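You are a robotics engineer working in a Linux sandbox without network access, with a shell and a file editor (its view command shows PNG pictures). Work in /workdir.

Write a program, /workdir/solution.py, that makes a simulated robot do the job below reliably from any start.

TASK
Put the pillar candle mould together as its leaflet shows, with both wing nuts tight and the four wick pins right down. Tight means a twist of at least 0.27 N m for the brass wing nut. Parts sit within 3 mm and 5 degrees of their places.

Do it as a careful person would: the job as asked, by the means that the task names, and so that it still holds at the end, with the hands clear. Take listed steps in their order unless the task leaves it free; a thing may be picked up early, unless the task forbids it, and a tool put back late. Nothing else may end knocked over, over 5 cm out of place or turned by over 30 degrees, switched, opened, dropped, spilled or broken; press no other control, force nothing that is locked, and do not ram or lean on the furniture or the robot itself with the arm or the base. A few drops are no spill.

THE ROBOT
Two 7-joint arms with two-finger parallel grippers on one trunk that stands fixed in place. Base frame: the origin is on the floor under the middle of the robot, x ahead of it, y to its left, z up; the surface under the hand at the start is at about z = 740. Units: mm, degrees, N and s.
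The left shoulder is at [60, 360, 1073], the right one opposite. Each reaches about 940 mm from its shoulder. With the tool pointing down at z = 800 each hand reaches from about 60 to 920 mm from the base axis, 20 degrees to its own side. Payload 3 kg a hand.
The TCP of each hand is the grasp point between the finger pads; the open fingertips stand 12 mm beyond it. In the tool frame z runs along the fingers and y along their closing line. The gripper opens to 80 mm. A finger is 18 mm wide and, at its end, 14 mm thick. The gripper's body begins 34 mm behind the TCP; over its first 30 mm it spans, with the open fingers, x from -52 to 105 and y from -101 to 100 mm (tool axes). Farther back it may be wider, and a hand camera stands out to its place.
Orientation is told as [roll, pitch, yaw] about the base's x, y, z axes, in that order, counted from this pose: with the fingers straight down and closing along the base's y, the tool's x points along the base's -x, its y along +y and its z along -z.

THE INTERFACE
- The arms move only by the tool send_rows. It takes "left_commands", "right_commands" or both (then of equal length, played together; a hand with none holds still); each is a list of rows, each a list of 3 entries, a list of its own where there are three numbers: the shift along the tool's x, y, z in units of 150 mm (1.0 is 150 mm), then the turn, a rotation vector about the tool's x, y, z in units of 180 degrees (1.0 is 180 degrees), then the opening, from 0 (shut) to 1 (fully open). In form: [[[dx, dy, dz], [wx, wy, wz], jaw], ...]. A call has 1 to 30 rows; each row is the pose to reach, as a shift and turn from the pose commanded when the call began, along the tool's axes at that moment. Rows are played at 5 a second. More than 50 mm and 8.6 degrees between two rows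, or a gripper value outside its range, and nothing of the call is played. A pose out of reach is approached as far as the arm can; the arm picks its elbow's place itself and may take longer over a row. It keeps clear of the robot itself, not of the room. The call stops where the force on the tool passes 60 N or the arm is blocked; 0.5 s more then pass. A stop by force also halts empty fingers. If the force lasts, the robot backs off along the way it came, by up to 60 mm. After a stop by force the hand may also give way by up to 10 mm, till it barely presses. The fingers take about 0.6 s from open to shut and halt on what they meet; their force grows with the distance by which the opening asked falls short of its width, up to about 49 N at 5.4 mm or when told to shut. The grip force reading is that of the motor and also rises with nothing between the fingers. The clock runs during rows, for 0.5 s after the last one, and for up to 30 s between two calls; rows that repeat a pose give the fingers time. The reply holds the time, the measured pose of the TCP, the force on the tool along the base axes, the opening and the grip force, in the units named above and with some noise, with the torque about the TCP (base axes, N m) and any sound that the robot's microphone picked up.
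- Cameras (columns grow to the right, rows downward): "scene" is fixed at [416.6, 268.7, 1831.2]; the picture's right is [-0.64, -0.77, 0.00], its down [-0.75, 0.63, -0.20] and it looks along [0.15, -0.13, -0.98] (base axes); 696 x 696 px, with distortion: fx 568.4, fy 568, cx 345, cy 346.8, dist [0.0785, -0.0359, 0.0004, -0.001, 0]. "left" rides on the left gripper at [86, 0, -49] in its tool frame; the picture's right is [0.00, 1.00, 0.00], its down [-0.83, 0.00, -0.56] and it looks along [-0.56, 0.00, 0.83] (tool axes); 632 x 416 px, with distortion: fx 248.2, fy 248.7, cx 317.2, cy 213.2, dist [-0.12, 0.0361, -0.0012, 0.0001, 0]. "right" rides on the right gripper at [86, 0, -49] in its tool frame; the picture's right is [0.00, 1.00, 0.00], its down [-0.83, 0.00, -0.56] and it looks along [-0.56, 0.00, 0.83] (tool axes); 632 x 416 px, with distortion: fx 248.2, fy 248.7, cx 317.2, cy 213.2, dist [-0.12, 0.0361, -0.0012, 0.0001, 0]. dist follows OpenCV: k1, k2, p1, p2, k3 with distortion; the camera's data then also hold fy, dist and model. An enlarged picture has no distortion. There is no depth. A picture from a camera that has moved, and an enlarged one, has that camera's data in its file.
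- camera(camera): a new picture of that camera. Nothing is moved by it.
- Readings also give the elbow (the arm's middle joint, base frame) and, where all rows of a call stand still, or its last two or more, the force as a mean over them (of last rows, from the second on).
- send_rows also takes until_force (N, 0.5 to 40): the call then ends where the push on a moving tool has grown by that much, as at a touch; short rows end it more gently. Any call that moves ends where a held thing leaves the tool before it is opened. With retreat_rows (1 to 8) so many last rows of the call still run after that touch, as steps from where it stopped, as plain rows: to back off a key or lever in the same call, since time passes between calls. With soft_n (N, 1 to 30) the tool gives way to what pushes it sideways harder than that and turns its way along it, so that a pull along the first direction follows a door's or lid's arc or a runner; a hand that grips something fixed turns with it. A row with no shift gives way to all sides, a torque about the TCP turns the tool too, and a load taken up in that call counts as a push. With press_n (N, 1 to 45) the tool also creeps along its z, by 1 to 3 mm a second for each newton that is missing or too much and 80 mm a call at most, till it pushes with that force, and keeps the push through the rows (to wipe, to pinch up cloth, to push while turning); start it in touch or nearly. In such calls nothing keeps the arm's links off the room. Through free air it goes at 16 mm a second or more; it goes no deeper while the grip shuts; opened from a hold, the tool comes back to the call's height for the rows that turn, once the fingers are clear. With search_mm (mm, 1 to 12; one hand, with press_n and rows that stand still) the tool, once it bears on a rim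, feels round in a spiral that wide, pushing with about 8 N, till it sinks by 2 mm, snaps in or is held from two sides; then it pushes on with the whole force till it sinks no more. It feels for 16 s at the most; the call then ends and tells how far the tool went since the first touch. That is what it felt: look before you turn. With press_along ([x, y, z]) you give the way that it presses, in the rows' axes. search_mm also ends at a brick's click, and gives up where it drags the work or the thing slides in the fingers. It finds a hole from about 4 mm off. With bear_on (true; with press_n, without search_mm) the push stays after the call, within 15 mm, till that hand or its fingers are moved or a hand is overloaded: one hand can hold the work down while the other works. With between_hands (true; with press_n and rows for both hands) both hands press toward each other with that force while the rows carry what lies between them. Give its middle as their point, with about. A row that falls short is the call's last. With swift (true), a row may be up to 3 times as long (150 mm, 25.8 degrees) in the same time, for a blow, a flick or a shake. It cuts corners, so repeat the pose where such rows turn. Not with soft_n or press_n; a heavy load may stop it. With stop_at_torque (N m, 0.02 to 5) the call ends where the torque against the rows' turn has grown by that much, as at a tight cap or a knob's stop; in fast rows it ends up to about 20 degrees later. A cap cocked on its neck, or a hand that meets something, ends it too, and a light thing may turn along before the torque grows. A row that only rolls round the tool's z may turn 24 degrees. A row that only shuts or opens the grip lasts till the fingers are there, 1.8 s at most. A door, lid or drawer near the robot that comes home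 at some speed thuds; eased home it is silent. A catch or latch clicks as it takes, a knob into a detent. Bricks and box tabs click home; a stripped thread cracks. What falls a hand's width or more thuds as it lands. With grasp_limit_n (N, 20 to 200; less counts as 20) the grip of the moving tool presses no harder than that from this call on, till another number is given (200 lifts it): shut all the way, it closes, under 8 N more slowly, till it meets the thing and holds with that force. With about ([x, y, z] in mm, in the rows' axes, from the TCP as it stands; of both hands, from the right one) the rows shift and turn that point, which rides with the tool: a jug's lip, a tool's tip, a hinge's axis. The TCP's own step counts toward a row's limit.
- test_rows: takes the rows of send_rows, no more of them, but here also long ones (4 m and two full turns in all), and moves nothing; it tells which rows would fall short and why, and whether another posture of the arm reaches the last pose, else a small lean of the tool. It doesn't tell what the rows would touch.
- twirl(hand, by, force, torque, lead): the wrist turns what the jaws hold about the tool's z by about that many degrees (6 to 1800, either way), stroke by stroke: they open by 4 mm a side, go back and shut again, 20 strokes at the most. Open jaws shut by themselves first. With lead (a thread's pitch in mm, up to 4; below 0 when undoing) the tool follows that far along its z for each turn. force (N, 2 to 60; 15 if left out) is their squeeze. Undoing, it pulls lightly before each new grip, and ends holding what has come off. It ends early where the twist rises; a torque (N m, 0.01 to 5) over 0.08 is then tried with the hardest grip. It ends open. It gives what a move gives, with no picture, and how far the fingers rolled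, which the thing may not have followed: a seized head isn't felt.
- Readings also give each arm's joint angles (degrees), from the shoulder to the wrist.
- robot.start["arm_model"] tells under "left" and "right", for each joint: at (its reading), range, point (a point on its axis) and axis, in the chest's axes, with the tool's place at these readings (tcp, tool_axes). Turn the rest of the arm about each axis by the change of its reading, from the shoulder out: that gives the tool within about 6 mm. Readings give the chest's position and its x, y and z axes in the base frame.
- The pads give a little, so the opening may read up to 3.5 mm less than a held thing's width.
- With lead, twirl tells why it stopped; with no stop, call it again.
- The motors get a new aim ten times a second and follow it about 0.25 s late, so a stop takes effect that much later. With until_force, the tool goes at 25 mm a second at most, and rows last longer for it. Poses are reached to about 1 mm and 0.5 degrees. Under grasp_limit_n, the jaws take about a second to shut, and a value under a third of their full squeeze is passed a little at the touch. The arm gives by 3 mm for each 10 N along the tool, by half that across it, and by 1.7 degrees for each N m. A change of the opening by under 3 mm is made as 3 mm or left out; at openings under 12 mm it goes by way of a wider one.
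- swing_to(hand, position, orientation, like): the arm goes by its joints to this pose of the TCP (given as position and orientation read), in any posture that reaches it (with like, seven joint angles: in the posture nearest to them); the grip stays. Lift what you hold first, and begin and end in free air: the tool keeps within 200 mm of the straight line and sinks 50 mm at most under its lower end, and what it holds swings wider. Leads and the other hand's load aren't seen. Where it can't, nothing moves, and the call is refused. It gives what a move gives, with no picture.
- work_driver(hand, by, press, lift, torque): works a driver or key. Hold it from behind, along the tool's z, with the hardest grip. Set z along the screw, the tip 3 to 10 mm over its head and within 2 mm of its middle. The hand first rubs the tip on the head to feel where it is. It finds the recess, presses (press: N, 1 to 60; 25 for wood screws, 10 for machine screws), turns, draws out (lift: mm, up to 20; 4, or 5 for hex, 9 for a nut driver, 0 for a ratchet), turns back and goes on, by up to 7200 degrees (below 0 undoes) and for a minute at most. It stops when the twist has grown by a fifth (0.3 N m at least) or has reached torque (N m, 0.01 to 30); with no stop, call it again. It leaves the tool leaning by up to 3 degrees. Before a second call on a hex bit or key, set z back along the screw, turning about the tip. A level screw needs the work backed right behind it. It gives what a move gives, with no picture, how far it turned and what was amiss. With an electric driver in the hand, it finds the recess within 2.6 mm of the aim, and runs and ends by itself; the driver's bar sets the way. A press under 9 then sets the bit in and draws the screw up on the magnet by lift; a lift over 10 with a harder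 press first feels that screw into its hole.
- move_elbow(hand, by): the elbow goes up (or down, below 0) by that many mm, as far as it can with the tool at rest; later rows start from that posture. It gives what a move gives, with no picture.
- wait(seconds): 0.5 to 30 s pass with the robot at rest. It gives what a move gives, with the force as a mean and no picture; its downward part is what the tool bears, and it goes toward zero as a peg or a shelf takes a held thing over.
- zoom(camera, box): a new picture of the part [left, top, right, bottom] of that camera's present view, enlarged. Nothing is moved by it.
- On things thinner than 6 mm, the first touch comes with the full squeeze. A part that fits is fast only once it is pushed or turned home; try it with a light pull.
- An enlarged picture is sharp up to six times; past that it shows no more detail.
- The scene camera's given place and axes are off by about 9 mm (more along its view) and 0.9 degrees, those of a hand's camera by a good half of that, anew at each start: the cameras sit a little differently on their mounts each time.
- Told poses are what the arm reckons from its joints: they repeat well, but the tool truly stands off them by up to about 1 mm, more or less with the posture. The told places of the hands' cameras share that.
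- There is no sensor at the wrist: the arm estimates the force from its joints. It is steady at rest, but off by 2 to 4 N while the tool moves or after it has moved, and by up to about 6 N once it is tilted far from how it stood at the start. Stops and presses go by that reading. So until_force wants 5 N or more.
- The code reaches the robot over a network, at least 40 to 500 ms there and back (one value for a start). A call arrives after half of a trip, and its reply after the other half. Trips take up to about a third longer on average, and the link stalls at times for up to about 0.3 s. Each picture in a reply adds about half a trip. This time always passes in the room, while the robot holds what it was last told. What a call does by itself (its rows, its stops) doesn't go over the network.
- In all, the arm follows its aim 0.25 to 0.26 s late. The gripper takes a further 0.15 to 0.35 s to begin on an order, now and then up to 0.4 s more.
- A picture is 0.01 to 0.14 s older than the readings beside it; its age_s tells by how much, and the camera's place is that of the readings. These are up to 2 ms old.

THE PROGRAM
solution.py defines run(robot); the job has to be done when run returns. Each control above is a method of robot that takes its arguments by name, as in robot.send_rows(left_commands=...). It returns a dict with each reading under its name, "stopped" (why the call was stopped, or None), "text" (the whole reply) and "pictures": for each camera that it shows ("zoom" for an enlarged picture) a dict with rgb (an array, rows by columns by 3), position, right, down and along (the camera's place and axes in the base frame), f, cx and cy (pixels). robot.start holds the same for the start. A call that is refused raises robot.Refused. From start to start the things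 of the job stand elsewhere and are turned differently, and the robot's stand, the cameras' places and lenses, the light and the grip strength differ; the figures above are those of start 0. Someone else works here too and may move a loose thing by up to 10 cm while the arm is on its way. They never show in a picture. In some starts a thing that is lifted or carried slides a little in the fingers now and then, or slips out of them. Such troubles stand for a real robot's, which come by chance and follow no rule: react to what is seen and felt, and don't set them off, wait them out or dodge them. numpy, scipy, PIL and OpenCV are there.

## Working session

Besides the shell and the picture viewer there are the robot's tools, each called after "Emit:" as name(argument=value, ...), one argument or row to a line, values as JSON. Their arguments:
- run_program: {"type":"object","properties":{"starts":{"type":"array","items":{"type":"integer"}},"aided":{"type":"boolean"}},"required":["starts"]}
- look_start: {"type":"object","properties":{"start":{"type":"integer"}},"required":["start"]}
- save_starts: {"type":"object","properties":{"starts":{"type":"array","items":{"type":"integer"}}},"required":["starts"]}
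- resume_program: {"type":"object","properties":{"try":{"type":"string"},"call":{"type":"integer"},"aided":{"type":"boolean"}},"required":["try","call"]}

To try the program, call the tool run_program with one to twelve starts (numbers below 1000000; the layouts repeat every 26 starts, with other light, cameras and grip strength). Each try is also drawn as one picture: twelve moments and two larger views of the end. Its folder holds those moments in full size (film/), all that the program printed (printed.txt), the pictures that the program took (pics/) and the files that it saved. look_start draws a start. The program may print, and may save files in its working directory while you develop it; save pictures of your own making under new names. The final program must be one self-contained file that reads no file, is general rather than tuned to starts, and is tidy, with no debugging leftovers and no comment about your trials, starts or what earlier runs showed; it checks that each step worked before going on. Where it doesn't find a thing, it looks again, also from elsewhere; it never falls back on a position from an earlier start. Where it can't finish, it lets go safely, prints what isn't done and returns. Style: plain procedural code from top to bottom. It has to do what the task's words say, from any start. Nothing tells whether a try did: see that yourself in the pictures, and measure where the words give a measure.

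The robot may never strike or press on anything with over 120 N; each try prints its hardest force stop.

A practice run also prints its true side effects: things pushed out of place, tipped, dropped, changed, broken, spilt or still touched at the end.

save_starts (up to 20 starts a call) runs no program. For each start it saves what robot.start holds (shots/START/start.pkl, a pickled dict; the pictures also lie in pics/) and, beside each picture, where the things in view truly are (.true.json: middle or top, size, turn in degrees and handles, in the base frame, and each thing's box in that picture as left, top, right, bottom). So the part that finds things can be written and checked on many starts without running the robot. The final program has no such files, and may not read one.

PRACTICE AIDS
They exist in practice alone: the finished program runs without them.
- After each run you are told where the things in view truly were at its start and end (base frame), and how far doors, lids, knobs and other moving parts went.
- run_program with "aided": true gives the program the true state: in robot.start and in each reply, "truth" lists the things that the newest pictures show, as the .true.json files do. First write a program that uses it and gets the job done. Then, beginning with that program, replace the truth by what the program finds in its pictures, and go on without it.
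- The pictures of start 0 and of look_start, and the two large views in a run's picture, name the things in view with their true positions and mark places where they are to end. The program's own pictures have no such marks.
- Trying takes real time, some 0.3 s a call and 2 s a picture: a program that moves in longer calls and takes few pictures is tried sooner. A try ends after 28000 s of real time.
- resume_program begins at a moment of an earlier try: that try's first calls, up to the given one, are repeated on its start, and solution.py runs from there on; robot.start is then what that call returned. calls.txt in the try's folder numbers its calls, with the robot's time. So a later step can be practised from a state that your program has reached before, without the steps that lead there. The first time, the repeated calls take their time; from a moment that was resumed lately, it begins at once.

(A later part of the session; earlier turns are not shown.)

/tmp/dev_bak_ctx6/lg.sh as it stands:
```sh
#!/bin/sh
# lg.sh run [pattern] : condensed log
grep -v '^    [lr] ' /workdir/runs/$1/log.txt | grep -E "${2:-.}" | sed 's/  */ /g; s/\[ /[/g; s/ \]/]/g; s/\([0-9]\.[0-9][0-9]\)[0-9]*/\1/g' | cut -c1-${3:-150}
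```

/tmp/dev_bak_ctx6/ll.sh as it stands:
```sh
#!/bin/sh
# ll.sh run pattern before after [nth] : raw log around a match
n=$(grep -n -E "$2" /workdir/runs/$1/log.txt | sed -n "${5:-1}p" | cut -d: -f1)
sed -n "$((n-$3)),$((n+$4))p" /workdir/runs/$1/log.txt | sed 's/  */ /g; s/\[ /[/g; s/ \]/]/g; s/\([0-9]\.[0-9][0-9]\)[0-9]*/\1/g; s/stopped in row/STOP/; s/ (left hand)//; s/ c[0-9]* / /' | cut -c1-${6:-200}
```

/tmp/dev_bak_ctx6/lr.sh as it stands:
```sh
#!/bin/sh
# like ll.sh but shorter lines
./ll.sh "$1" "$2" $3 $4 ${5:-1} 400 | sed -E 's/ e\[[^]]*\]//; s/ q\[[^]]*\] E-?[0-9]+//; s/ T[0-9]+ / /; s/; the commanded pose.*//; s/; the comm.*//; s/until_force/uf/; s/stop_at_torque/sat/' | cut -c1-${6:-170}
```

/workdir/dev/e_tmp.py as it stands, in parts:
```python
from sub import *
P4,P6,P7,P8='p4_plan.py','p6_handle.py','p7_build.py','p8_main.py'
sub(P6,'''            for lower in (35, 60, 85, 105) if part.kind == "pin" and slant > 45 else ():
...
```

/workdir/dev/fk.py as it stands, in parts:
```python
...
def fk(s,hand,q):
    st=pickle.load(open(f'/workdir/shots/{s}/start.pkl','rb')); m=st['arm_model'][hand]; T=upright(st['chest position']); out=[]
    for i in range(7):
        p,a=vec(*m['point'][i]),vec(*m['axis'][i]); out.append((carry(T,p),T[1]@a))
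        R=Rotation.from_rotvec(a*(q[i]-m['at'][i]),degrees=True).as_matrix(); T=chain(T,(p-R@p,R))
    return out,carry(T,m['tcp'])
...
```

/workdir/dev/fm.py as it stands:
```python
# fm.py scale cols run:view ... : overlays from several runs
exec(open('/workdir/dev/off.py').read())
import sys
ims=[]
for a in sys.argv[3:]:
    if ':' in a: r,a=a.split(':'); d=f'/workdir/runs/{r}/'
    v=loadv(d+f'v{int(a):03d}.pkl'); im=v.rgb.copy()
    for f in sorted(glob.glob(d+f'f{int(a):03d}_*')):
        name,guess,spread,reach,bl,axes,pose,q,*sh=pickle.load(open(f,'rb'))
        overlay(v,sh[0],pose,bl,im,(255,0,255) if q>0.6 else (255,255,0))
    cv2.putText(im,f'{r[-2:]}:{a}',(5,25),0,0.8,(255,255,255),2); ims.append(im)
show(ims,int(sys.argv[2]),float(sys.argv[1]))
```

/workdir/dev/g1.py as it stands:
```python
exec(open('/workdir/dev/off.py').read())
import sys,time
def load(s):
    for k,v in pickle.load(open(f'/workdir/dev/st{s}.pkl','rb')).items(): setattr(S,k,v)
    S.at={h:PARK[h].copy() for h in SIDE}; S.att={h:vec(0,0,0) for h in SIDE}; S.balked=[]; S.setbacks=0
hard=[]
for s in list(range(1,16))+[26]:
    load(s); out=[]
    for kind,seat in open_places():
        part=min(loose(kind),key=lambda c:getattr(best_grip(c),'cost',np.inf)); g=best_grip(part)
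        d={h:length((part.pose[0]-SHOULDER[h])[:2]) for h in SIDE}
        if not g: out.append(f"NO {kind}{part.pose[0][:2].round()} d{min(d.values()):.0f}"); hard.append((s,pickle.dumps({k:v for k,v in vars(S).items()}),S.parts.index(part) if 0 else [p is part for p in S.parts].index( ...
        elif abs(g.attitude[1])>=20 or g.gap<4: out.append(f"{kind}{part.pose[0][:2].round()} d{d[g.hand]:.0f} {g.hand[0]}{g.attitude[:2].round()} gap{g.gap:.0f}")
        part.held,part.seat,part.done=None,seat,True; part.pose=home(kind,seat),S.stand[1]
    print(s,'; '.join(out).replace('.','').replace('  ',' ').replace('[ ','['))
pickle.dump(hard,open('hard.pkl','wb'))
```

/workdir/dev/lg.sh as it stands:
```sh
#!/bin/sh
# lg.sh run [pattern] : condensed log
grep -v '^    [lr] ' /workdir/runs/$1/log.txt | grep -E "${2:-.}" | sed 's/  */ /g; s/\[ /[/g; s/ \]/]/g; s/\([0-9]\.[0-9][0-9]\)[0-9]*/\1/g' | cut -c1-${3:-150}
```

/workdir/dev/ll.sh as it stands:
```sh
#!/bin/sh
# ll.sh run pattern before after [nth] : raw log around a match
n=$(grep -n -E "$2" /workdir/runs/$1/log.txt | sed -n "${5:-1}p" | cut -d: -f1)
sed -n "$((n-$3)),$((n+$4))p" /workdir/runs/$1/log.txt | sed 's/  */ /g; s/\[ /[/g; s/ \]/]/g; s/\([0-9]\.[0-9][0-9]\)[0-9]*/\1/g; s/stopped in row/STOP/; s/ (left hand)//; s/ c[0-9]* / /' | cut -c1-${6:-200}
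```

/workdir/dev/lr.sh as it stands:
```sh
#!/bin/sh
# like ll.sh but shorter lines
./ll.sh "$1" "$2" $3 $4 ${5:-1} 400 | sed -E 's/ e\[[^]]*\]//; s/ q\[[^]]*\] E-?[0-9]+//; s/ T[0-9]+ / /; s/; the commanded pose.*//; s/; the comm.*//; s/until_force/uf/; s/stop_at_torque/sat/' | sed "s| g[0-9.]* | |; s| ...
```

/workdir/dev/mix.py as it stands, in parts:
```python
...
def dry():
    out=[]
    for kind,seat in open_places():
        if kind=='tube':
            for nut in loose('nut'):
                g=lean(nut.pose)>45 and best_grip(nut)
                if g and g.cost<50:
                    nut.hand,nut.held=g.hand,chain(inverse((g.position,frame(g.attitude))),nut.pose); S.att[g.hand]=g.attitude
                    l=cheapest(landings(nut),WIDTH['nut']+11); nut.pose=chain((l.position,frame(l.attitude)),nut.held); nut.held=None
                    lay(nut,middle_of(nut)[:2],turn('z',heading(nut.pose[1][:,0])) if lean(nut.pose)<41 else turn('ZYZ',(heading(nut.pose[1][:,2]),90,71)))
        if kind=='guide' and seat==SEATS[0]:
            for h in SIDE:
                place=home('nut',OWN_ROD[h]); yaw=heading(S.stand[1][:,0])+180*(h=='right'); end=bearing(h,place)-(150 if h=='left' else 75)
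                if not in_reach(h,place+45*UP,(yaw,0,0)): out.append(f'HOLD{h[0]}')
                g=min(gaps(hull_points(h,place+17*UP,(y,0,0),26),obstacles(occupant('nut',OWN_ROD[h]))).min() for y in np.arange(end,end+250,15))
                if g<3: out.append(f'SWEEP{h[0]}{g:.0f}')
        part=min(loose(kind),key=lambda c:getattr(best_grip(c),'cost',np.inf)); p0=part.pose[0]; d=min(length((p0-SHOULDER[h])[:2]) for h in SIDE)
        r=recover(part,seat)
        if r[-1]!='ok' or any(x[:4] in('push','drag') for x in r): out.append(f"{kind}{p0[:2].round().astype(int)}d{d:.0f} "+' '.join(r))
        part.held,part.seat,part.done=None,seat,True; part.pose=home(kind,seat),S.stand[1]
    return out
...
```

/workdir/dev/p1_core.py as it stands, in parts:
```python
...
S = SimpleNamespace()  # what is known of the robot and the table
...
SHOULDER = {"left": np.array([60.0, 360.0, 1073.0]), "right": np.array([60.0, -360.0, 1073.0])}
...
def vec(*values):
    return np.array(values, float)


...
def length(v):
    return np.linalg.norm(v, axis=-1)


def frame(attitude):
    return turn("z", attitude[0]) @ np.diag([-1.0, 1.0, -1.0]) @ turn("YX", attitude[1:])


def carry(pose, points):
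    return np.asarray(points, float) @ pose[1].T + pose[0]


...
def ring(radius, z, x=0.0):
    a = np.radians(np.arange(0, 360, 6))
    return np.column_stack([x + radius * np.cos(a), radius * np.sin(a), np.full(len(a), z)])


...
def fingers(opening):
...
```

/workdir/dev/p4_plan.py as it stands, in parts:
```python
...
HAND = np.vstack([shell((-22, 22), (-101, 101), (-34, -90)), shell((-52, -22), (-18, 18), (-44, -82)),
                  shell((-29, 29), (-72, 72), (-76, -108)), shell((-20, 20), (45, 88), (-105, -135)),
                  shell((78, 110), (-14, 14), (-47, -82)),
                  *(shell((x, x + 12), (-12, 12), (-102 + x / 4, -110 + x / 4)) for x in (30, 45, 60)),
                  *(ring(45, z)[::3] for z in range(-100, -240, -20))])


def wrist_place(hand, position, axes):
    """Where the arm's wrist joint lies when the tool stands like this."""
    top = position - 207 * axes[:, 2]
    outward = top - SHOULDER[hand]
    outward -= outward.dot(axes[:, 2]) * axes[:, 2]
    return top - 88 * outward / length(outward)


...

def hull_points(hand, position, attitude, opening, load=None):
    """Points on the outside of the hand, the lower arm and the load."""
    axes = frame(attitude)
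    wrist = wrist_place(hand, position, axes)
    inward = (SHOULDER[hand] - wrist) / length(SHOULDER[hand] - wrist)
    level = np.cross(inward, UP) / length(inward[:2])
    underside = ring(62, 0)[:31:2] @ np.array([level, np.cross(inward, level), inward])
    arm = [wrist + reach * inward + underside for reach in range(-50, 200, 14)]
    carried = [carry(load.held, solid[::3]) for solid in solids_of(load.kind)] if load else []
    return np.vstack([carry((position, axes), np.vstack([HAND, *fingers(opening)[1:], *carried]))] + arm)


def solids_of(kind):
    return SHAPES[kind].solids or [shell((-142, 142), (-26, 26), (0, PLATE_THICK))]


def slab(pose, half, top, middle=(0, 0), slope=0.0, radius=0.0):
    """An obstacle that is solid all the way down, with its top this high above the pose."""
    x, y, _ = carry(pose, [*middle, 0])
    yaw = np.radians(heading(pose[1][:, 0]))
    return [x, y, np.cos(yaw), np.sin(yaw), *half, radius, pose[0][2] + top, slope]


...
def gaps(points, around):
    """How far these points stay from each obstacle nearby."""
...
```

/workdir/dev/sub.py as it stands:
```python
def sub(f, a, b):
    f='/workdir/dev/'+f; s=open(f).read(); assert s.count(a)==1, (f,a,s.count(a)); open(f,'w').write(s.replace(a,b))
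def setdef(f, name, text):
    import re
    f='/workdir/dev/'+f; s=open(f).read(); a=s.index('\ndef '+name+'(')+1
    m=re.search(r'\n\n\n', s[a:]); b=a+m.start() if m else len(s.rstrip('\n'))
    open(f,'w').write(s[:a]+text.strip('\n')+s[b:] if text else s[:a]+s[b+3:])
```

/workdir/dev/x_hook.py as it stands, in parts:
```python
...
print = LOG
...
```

View /workdir/start0/pics/000_scene.png

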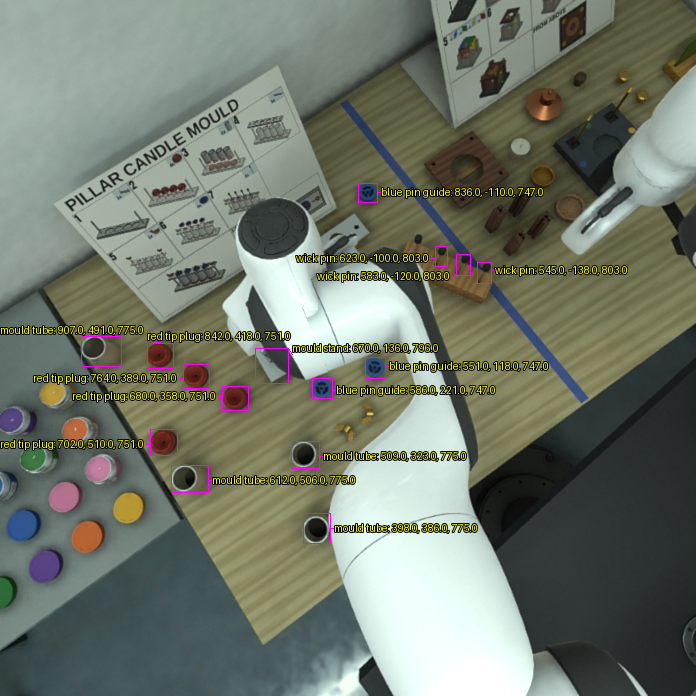

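```bash
cd /workdir/dev
python3 - <<'E'
from sub import *
setdef('p4_plan.py','hull_points','''def hull_points(hand, position, attitude, opening, load=None):
    """Points on the outside of the hand, the lower arm and the load."""
    axes = frame(attitude)
    wrist = wrist_place(hand, position, axes)
    inward = (SHOULDER[hand] - wrist) / length(SHOULDER[hand] - wrist)
    leftward = np.cross(axes[:, 2], inward) / length(np.cross(axes[:, 2], inward))
    arm = wrist + FOREARM @ np.array([inward, leftward, np.cross(inward, leftward)])
    carried = [carry(load.held, solid[::3]) for solid in solids_of(load.kind)] if load else []
    return np.vstack([carry((position, axes), np.vstack([HAND, *fingers(opening)[1:], *carried])), arm])
''')
sub('p4_plan.py','''for z in range(-100, -240, -20))])
''','''for z in range(-100, -240, -20))])
FOREARM = np.array([(x, y, z - 0.7 * max(abs(y + 22) - 78, 0))  # its underside, from the wrist: back, left and down
                    for x, z in [*ring(60, 0)[14:32:2, :2], *((x, 60 - x / 5) for x in range(20, 200, 13))]
                    for y in range(-130, 86, 12)])
''')
E
cat > g5.py <<'E'
exec(open('/workdir/dev/fk.py').read().split("if __name__")[0])
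for s,state,p,att in [(3,'tube',(828.9,467.3,765.9),(51,-30.5,1.2)),(5,'plug',(729.7,508.9,781),(-142.3,30.9,-.8)),(5,'plug',(724.8,511.4,771.9),(37.8,-30.4,0)),(5,'plate',(527,496.7,764.3),(-28.1,49.7,0))]:
    for k,v in pickle.load(open(f'/workdir/runs/049_start{s}/{state}.state','rb')).items(): setattr(S,k,v)
    print(gaps(hull_points('left',vec(*p),att,56)[-len(FOREARM):],np.array([slab(S.stand,(0,0),113,(-128,0),radius=4)])), len(FOREARM))
E
python3 g5.py; python3 g1.py | grep -o -E "^[0-9]+ |NO [a-m,o-z][^;]*|(pin|guide|tube|plug)[^;]*gap[0-5];" | tr '\n' ' '
```

```text
[3.5] 414
[-1.76] 414
[-2.18] 414
[11.89] 414
1  plug[911 385] d852 l[-33 -30] gap5; 2  3  4  plug[844 271] d789 l[-72 -20] gap3; 5  plug[722 507] d679 l[-42 -20] gap4; guide[601 64] d617 l[-64 10] gap2; 6  7  8  guide[808 -46] d851 l[-213  20] gap3; NO guide[892 -174] d853 9  10  plug[929 413] d871 l[-21 -30] gap2; 11  plug[830 410] d772 l[-131  10] gap3; guide[746  9] d771 l[-92  0] gap3; NO guide[864 -31] d869 12  NO plug[878 632] d862 13  14  15  NO plug[938 418] d880 NO guide[888 -139] d857 26  
```

```bash
cd /workdir/dev; sed -i 's/\[\*ring(60, 0)\[14:32:2, :2\], \*((x, 60 - x \/ 5)/[*ring(68, 0)[14:32:2, :2], *((x, 68 - x \/ 4)/' p4_plan.py; python3 g5.py; python3 g1.py | grep -o -E "^[0-9]+ |NO [a-m,o-z][^;]*|(pin|guide|tube|plug)[^;]*gap[0-5];" | tr '\n' ' '; echo; ./lg.sh 049_start3 "===|Setback|DROP|EXAMINE|pick|set_down|While|Stopped" 80 | awk '/=== nut/{f=1} f' | head -24; grep -A3 "DROP nut" ../runs/049_start3/log.txt | sed -E 's/ +/ /g; s/\{?.(left|right) joints allow[^]]*\]//; s/ Tz[-0-9.]*//; s/ g[0-9.]* / /; s/ T[0-9]+ c[0-9]+//; s/.hardest.*//' | cut -c1-200
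```

```text
[2.64] 414
[2.23] 414
[0.67] 414
[4.78] 414
1  plug[911 385] d852 l[-33 -30] gap5; 2  3  4  plug[844 271] d789 l[-72 -20] gap3; 5  plug[722 507] d679 l[-42 -20] gap4; guide[601 64] d617 l[-64 10] gap2; 6  guide[897 -221] d848 r[184 20] gap1; 7  8  guide[808 -46] d851 l[-213  20] gap1; NO guide[892 -174] d853 9  10  plug[929 413] d871 l[-21 -30] gap2; 11  plug[830 410] d772 l[-131  10] gap3; guide[746  9] d771 l[-92  0] gap3; NO guide[864 -31] d869 12  NO plug[878 632] d862 13  14  15  NO plug[938 418] d880 NO guide[888 -139] d857 26  
=== nut -128.0 t1047.4 T1195
pick nut@[460.84 399.53 730.8] namespace(hand='left', position=array([4
DROP nut 6 7
Setback: the nut has left the fingers
EXAMINE nut 0.0 [756.32 386.33 875.6] 44.42
EXAMINE nut 0.42 [797.16 24.82 744.26] 178.56
EXAMINE nut 0.28 [800.65 38.26 739.8] 33.14
EXAMINE nut 0.39 [892.2 573.7 774.89] 85.81
EXAMINE nut 0.30 [629.5 585.31 805.46] 87.02
EXAMINE nut 0.46 [905.23 567.54 775.57] 101.19
EXAMINE nut 0.47 [638.39 -414.52 749.73] 104.64
EXAMINE nut 0.45 [897.26 567.97 774.45] 62.49
EXAMINE nut 0.0 [736.79 523.44 878.27] 101.20
EXAMINE nut 0.32 [640.77 585.95 753.02] 95.00
Setback: a nut is nowhere to be seen
EXAMINE nut 0.20 [765.2 215.53 841.11] 95.69
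Setback: the arm stopped on its way: fell short
EXAMINE nut 0.0 [758.95 385.93 873.59] 66.64
EXAMINE nut 0.33 [804.46 29.97 751.61] 50.39
EXAMINE nut 0.36 [798.31 36.4 748.09] 157.76
EXAMINE nut 0.39 [821.28 185.6 741.3] 41.81
EXAMINE nut 0.40 [885.69 581.05 781.14] 94.48
EXAMINE nut 0.30 [632.77 580.9 805.85] 76.38
EXAMINE nut 0.43 [901.55 562.97 736.15] 7.06
DROP nut 6 7
 l 9r e[ 0.04 -0.78 0.09] p[460.5 398.6 881.2] a[-172.4 0.1 0.3] F[ 0.2 0.4 -0.4] o49.5 q[ -69 -6 66 155 12 27 -186] E-37 t1059.7 , 'heard': 'thud, thud', 
 l 21r e[ 0.15 -0.28 -0.33] p[623.6 336.5 880.8] a[-13.7 0.2 0.3] F[-0.2 -0.9 -1.1] o0.0 q[-29 22 31 123 -18 38 1] E61 t1064.6 , 'heard': 'thud', 
 l 11r e[ 0.46 -0.43 -0.11] p[705.4 305.2 881. ] a[65. -0.1 0.2] F[-0.4 0.1 -0.8] o0.0 q[ -9 31 16 104 -11 45 77] E36 t1067.5 , 
```

```bash
cd /workdir/dev; ./lg.sh 049_start10 "===|Setback|DROP|EXAMINE|STRAY|pick|set_down|While|Stopped|recognise" 70 | awk '/=== pin/{f=1} f' | head -48
```

```text
=== pin -81.0 t1626.0 T2443
pick pin@[667.01 -121.91 752.5] namespace(hand='left', position=array(
=== pin -27.0 t1663.5 T2534
pick pin@[619.28 -127.71 752.5] namespace(hand='left', position=array(
=== pin 27.0 t1700.0 T2594
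pick pin@[537.7 -146.64 752.5] namespace(hand='left', position=array([
=== pin 81.0 t1736.2 T2692
pick pin@[577.02 -138.37 752.5] namespace(hand='left', position=array(
DROP pin 0 2
Setback: the pin has left the fingers
 recognise pin v[210, 211] at [667.91 60.95 862.71]
EXAMINE pin 0.38 [667.16 60.69 869.83] 19.16
STRAY [668. 60. 867.5] 0.79
STRAY [732. 28. 755.5] 0.46
STRAY [740. -56. 763.5] 0.42
STRAY [668. -60. 755.5] 0.41
STRAY [736. 88. 763.5] 0.40
STRAY [668. -4. 803.5] 0.39
 recognise pin v[217, 218] at [668. 60. 867.5]
EXAMINE pin 0.41 [669.49 62.36 866.13] 51.68
 recognise pin v[219, 220] at [732. 28. 755.5]
EXAMINE pin 0.0 [657. 94. 822.82] 45.00
Setback: the arm stopped on its way: fell short
 recognise pin v[228, 229] at [667.91 60.95 862.71]
EXAMINE pin 0.4 [667.48 61.95 872.] 20.96
STRAY [668. 60. 867.5] 0.78
STRAY [728. 28. 763.5] 0.43
STRAY [748. -68. 755.5] 0.43
STRAY [716. -20. 795.5] 0.41
STRAY [668. -60. 755.5] 0.41
STRAY [744. 92. 755.5] 0.41
 recognise pin v[235, 236] at [668. 60. 867.5]
EXAMINE pin 0.39 [667.79 63.03 868.48] 40.39
 recognise pin v[237, 238] at [728. 28. 763.5]
EXAMINE pin 0.04 [710.25 25.15 766.57] 97.60
 recognise pin v[239, 240] at [748. -68. 755.5]
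EXAMINE pin 0.13 [677.92 -14.85 786.18] 80.63
STRAY [668. 60. 867.5] 0.81
STRAY [768. 68. 771.5] 0.45
STRAY [268. 72. 779.5] 0.44
STRAY [716. 64. 819.5] 0.44
STRAY [620. 512. 771.5] 0.42
STRAY [772. -88. 763.5] 0.41
 recognise pin v[246, 247] at [768. 68. 771.5]
EXAMINE pin 0.06 [791.75 47.27 854.8] 115.95
 recognise pin v[248, 249] at [268. 72. 779.5]
EXAMINE pin 0.30 [217.09 116.33 800.73] 71.85
 recognise pin v[250, 251] at [716. 64. 819.5]
```

```bash
cd /workdir/dev; ./lg.sh 049_start13 "===|Setback|DROP|EXAMINE|STRAY|pick|set_down|While|Stopped|recognise" 62 | head -52; python3 fm.py 0.7 3 049_start10:210 211 >/dev/null; cp m.png m1.png
```

```text
 recognise nut v[26, 27] at [483.98 33.14 754.17]
EXAMINE nut 0.89 [487.37 36.97 755.45] 89.95
 recognise nut v[28, 29] at [536.83 283.42 754.17]
EXAMINE nut 0.75 [541.17 282.9 756.61] 89.15
=== plug -81.0 t159.1 T221
pick plug@[475.2 143.85 747.6] namespace(hand='left', position
Setback: the plug has left the fingers
 recognise plug v[38, 39] at [612.89 183.01 773.4]
EXAMINE plug 0.91 [613.42 183.54 773.04] 2.03
=== plug -81.0 t234.8 T307
=== plug -27.0 t251.8 T319
pick plug@[435.22 378.91 747.6] namespace(hand='left', positio
=== plug 27.0 t276.8 T351
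pick plug@[664.54 307.11 747.6] namespace(hand='left', positio
DROP plug 0 7
Setback: the plug has left the fingers
 recognise plug v[53, 54] at [622.83 75.64 773.2]
EXAMINE plug 0.0 [499.55 39.41 786.13] 109.32
STRAY [692. 312. 763.6] 0.95
STRAY [672. 272. 819.6] 0.63
STRAY [640. 232. 851.6] 0.38
STRAY [652. 328. 835.6] 0.38
STRAY [628. 280. 875.6] 0.18
STRAY [700. 336. 875.6] 0.17
 recognise plug v[60, 61] at [692. 312. 763.6]
EXAMINE plug 1.0 [691.34 313.77 755.91] 179.41
=== plug 27.0 t385.1 T470
pick plug@[768.3 336.32 747.6] namespace(hand='left', position
=== plug 81.0 t414.2 T508
pick plug@[691.46 313.85 769.61] namespace(hand='left', positi
set_down plug@[692.06 314.03 769.85]
 recognise plug v[67, 68] at [459.38 139.34 768.6]
EXAMINE plug 0.85 [460.58 140.7 771.86] 89.77
pick plug@[453.99 128.69 771.8] namespace(hand='left', positio
set_down plug@[454.53 129.09 771.34]
 recognise plug v[71, 72] at [459.46 119.64 768.6]
EXAMINE plug 0.92 [459.43 119.33 761.33] 0.94
pick plug@[459.27 119.49 747.6] namespace(hand='left', positio
Setback: the plug has left the fingers
 recognise plug v[81, 82] at [626.9 21.61 773.6]
EXAMINE plug 0.86 [626.62 21.6 774.48] 2.74
=== plug 81.0 t580.7 T695
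pick nut@[490.76 42.6 755.44] namespace(hand='left', position=
set_down nut@[489.97 42.09 755.22]
 recognise nut v[87, 88] at [459.58 39.64 758.6]
EXAMINE nut 0.84 [459.47 40.08 753.95] 1.31
=== tube -81.0 t626.5 T743
pick tube@[659.97 388.37 747.6] namespace(hand='left', positio
DROP tube 0 3
Setback: the tube has left the fingers
 recognise tube v[97, 98] at [613.5 184. 793.13]
EXAMINE tube 0.33 [611.31 123.11 791.93] 22.66
```

```bash
cd /workdir/dev; ./lg.sh 049_start13 "===|Setback|DROP|EXAMINE|pick|set_down|While|Stopped|REST|PRESS|not in" 62 | awk '/DROP tube/{f=1} f' | head -44
```

```text
DROP tube 0 3
Setback: the tube has left the fingers
EXAMINE tube 0.33 [611.31 123.11 791.93] 22.66
EXAMINE tube 0.88 [404.99 164.05 769.33] 91.09
A plug is not in its place.
EXAMINE plug 0.0 [573.64 229.53 847.89] 86.04
EXAMINE plug 1.0 [416.66 130.84 770.13] 89.99
=== plug -81.0 t788.1 T922
pick tube@[416.64 131.05 770.] namespace(hand='left', position
set_down tube@[416.73 131. 770.01]
EXAMINE tube 0.87 [658.94 380.04 769.33] 88.89
pick plug@[421.01 117.84 770.13] namespace(hand='left', positi
EXAMINE plug 0.0 [330.92 34.5 775.6] 109.38
Setback: the plug is not where it was
EXAMINE plug 0.0 [326.66 40.84 770.6] 89.99
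Setback: the arm stopped on its way: fell short
EXAMINE plug 0.0 [320.92 44.03 770.77] 113.42
EXAMINE plug 0.92 [650.99 345.22 770.2] 96.11
EXAMINE tube 0.89 [659.23 380.97 769.03] 90.44
=== plug -81.0 t1029.6 T1154
pick tube@[667.02 415.09 769.3] namespace(hand='left', positio
set_down tube@[667.41 415. 769.25]
EXAMINE tube 0.80 [460.34 142.05 770.41] 89.51
pick plug@[647.62 332.02 771.66] namespace(hand='left', positi
EXAMINE plug 0.0 [560.99 303.22 863.6] 135.0
Setback: the plug is not where it was
EXAMINE plug 0.0 [622.83 407.39 853.2] 44.31
EXAMINE plug 1.0 [489.97 160.39 769.82] 92.34
EXAMINE tube 0.94 [459.84 141.18 768.8] 89.15
=== plug -81.0 t1215.6 T1321
pick tube@[489.2 160.23 768.28] namespace(hand='left', positio
set_down tube@[489.23 160.16 768.46]
pick plug@[501.51 167.75 770.38] namespace(hand='left', positi
EXAMINE plug 0.0 [399.18 72.72 769.02] 114.53
Setback: the plug is not where it was
EXAMINE plug 0.0 [391.79 65.06 779.33] 40.20
EXAMINE plug 0.46 [659.31 376.74 807.76] 89.39
EXAMINE plug 0.32 [662.17 377.07 827.41] 48.93
EXAMINE plug 0.40 [659.14 381.58 833.99] 162.07
EXAMINE plug 0.45 [659.84 385.34 831.21] 137.70
EXAMINE plug 0.47 [658.97 375.69 842.83] 71.51
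EXAMINE plug 0.0 [669.82 334.49 885.17] 80.75
EXAMINE plug 0.45 [664.6 378.48 821.] 52.21
Setback: a plug is nowhere to be seen
```

```bash
cd /workdir/dev; for s in 0 5 2; do ./lg.sh 049_start$s "" 100 | awk '/=== plate/{f=1} /=== nut/{exit} f' | grep -v -E "clear_hand|fit stand|look_at|audit|STATE|fit tube|recognise" | head -17; echo; done
```

```text
=== plate 0.0 t624.3 T767
pick plate@[801. 89. 752.] namespace(hand='left', position=array([8
 fit plate v81 q0.96 n241 d[-0.21 -0.83 0.12] r[0.01 -0.01 -0.14]
insert plate@[800.79 88.17 752.12] 0.0 -189.17
 fit plate v82 q0.93 n204 d[2.84 -0.06 0.9] r[0.08 -0.29 0.21]
ARM [0.74 -0.1 -0.] 0.98
REST plate 8.05 [-2.8 -0.6 -1.4]
 fit plate v83 q0.40 n117 d[2.26 0.36 2.31] r[-0.92 5.01 -0.22]
 fit plate v83 q0.40 n122 d[2.46 -0.22 2.39] r[-1.23 5.84 -0.62]
Setback: the plate is not made out in the fingers
set_down plate@[671.14 137.46 860.96]
 fit plate v84 q0.37 n117 d[1.88 0.22 2.22] r[-1. 6.23 -0.57]
 fit plate v84 q0.47 n124 d[1.44 -0.88 2.81] r[-1.87 6.05 -1.86]
examine plate@[700.33 400.18 746.78] [700.12 399.8 750.]
EXAMINE plate 0.99 [702.74 400.53 744.] 0.25
=== plate 0.0 t716.8 T868
pick plate@[702.73 400.54 740.] namespace(hand='left', position=array([7

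=== plate 0.0 t839.0 T989
pick plate@[709. 325. 759.8] namespace(hand='left', position=array([7
 fit plate v110 q0.89 n243 d[-0.1 -0.14 0.18] r[-0.05 0.01 0.35]
insert plate@[708.9 324.86 759.98] 0.0 -177.85
 fit plate v111 q0.88 n183 d[2.1 -0.42 -0.74] r[0.11 0.45 0.52]
ARM [0.89 0.01 -0.] 0.97
REST plate 10.13 [-0.9 -1.2 -2.2]
 fit plate v112 q0.40 n109 d[1.9 0.08 2.63] r[-0.82 5.14 -0.53]
 fit plate v112 q0.41 n115 d[3.1 -1.24 2.52] r[-1.33 2.27 -2.51]
ARM [0.81 -0.19 -0.] 0.97
REST plate 15.16 [-0.7 -0.7 -2.1]
 fit plate v113 q0.39 n111 d[1.09 -0.37 -0.79] r[1.17 3.03 0.2]
 fit plate v113 q0.40 n113 d[1.3 -1.19 -0.79] r[0.94 2.38 -0.23]
ARM [0.97 -0.05 -0.] 0.97
REST plate 15.17 [1.4 -1.5 0.1]
 fit plate v114 q0.38 n106 d[1.61 -0.38 -0.79] r[0.78 0.57 -0.08]
 fit plate v114 q0.37 n98 d[1.34 -0.14 -0.72] r[0.95 1.58 0.5]

=== plate 0.0 t484.3 T655
pick plate@[749. 189. 742.5] namespace(hand='left', position=array([7
 fit plate v65 q0.87 n242 d[0.13 1.73 0.2] r[-0.02 0.01 -0.68]
insert plate@[749.13 190.73 742.7] 0.0 -178.14
 fit plate v66 q0.87 n183 d[1.51 -0.32 -0.75] r[0.19 0.18 0.3]
ARM [0.95 -0.13 -0.] 0.96
REST plate 7.12 [1. -0.8 -2.6]
 fit plate v67 q0.60 n137 d[-0.08 -0.36 0.35] r[-0.59 -3.56 1.19]
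 fit plate v67 q0.59 n136 d[-1.32 -1.12 1.41] r[-0.13 -3.86 1.63]
ARM [0.7 -0.14 -0.] 0.90
REST plate 5.20 [2.1 2.8 -1.]
 fit plate v68 q0.57 n134 d[1.35 -0.07 -1.29] r[-0.16 -0.3 0.21]
 fit plate v68 q0.58 n134 d[1.53 -0.07 -1.56] r[-0.35 -0.49 0.04]
ARM [0.62 -0.52 -0.] 0.91
REST plate 5.10 [1. 1.3 -2.6]
 fit plate v69 q0.58 n133 d[1.12 -0.39 -1.02] r[0.2 0.56 0.32]
 fit plate v69 q0.57 n133 d[0.87 -0.65 -0.92] r[0.2 0.27 0.32]
```

```bash
cd /workdir/dev; for d in ../runs/04[0-9]_*; do grep -q "REST plate" $d/log.txt && { echo -n "$(basename $d | sed s/_start/:/) "; grep -E "^(insert plate|REST plate)" $d/log.txt | awk '/^insert/{printf "|"} /^REST/{printf "%.1f ",$3}'; echo -n "; "; }; done; echo; ./lr.sh 049_start0 "^insert plate" 4 12 1 140; python3 fm.py 0.7 3 049_start0:82 83 049_start5:112 049_start2:66 67 69
```

```text
040:12 ||0.6 ; 040:2 |-0.1 ; 040:7 |-1.1 ; 040:8 |-0.9 ; 041:15 |-0.2 ; 041:2 |-0.6 ; 041:6 |3.0 0.3 ; 042:2 |-0.4 ; 042:7 |0.0 ; 048:10 |-0.0 ; 048:11 |-0.5 ; 048:12 ||0.6 ; 048:14 |-0.9 ; 048:15 |0.3 ; 048:2 |-0.4 ; 048:4 |0.2 ; 048:5 |0.0 ; 049:0 |8.1 |0.3 ; 049:1 |-0.0 ; 049:10 |-0.3 ; 049:11 |-0.4 ; 049:15 |0.1 ; 049:2 |7.1 5.2 5.1 2.7 |-0.9 ; 049:3 |-0.2 ; 049:5 |10.1 15.2 15.2 |0.3 ; 049:6 |-0.2 ; 049:8 |-0.0 ; 049:9 |-0.2 ; 
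 fit plate v81 q0.96 n241 d[-0.21 -0.83 0.12] r[0.01 -0.01 -0.14]
 l 2r p[801.2 87.9 835.1] a[-184.3 15. 0.1] F[-2.2 -0.2 -0.2] Tz-0.22 o40.8 t637.1 
 l 10r p[801.2 87.8 765.] a[-184.3 15. 0.1] F[-1.9 -0.8 0.1] Tz-0.18 o40.8 t640.8 {'uf': 10} 
 l 3r p[801.2 87.9 765.] a[-184.2 14.6 -0.3] F[-1.7 -1.1 0.] Tz-0.22 o28.1 t642.6 {'grasp_limit_n': 200} 
insert plate@[800.79 88.17 752.12] 0.0 -189.17
 l 6r p[801.2 88.4 888.3] a[-184.2 14.9 -0.3] F[-1.7 -0.2 -3.8] Tz-0.34 o28.1 t644.5 
 l 5r p[669.7 137.6 887.9] a[-189.2 14.6 -0.2] F[0. -2.6 -3.3] Tz-0.23 o28.1 t646.3 
 l 2r p[670. 137.4 877.9] a[-189.3 14.6 -0.2] F[-1. -2.6 -2.6] Tz-0.03 o28.1 t647.4 
 fit plate v82 q0.93 n204 d[2.84 -0.06 0.9] r[0.08 -0.29 0.21]
 fit stand v82 q0.99 n69 d[0.74 -0.1 -0.] r[0. 0. 0.]
ARM [0.74 -0.1 -0.] 0.98
 l 2r p[669.4 136.7 870.6] a[-188.7 15. -0.5] F[-0.6 -2. -3.6] Tz-0.14 o28.1 t649.0 
 l 12r p[669. 136.9 856.8] a[-188.5 15. -1.] F[-2.8 -0.6 -1.4] Tz-0.29 o27.8 t651.4 {'uf': 14} STOP 8: the force on the tool changed by as m
REST plate 8.05 [-2.8 -0.6 -1.4]
 l 3r p[669.7 137.6 874.8] a[-188.6 15.2 -0.5] F[-1.7 -0.1 -5.7] Tz-0.28 o27.8 t652.8 
 fit plate v83 q0.40 n117 d[2.26 0.36 2.31] r[-0.92 5.01 -0.22]
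 fit plate v83 q0.40 n122 d[2.46 -0.22 2.39] r[-1.23 5.84 -0.62]
```

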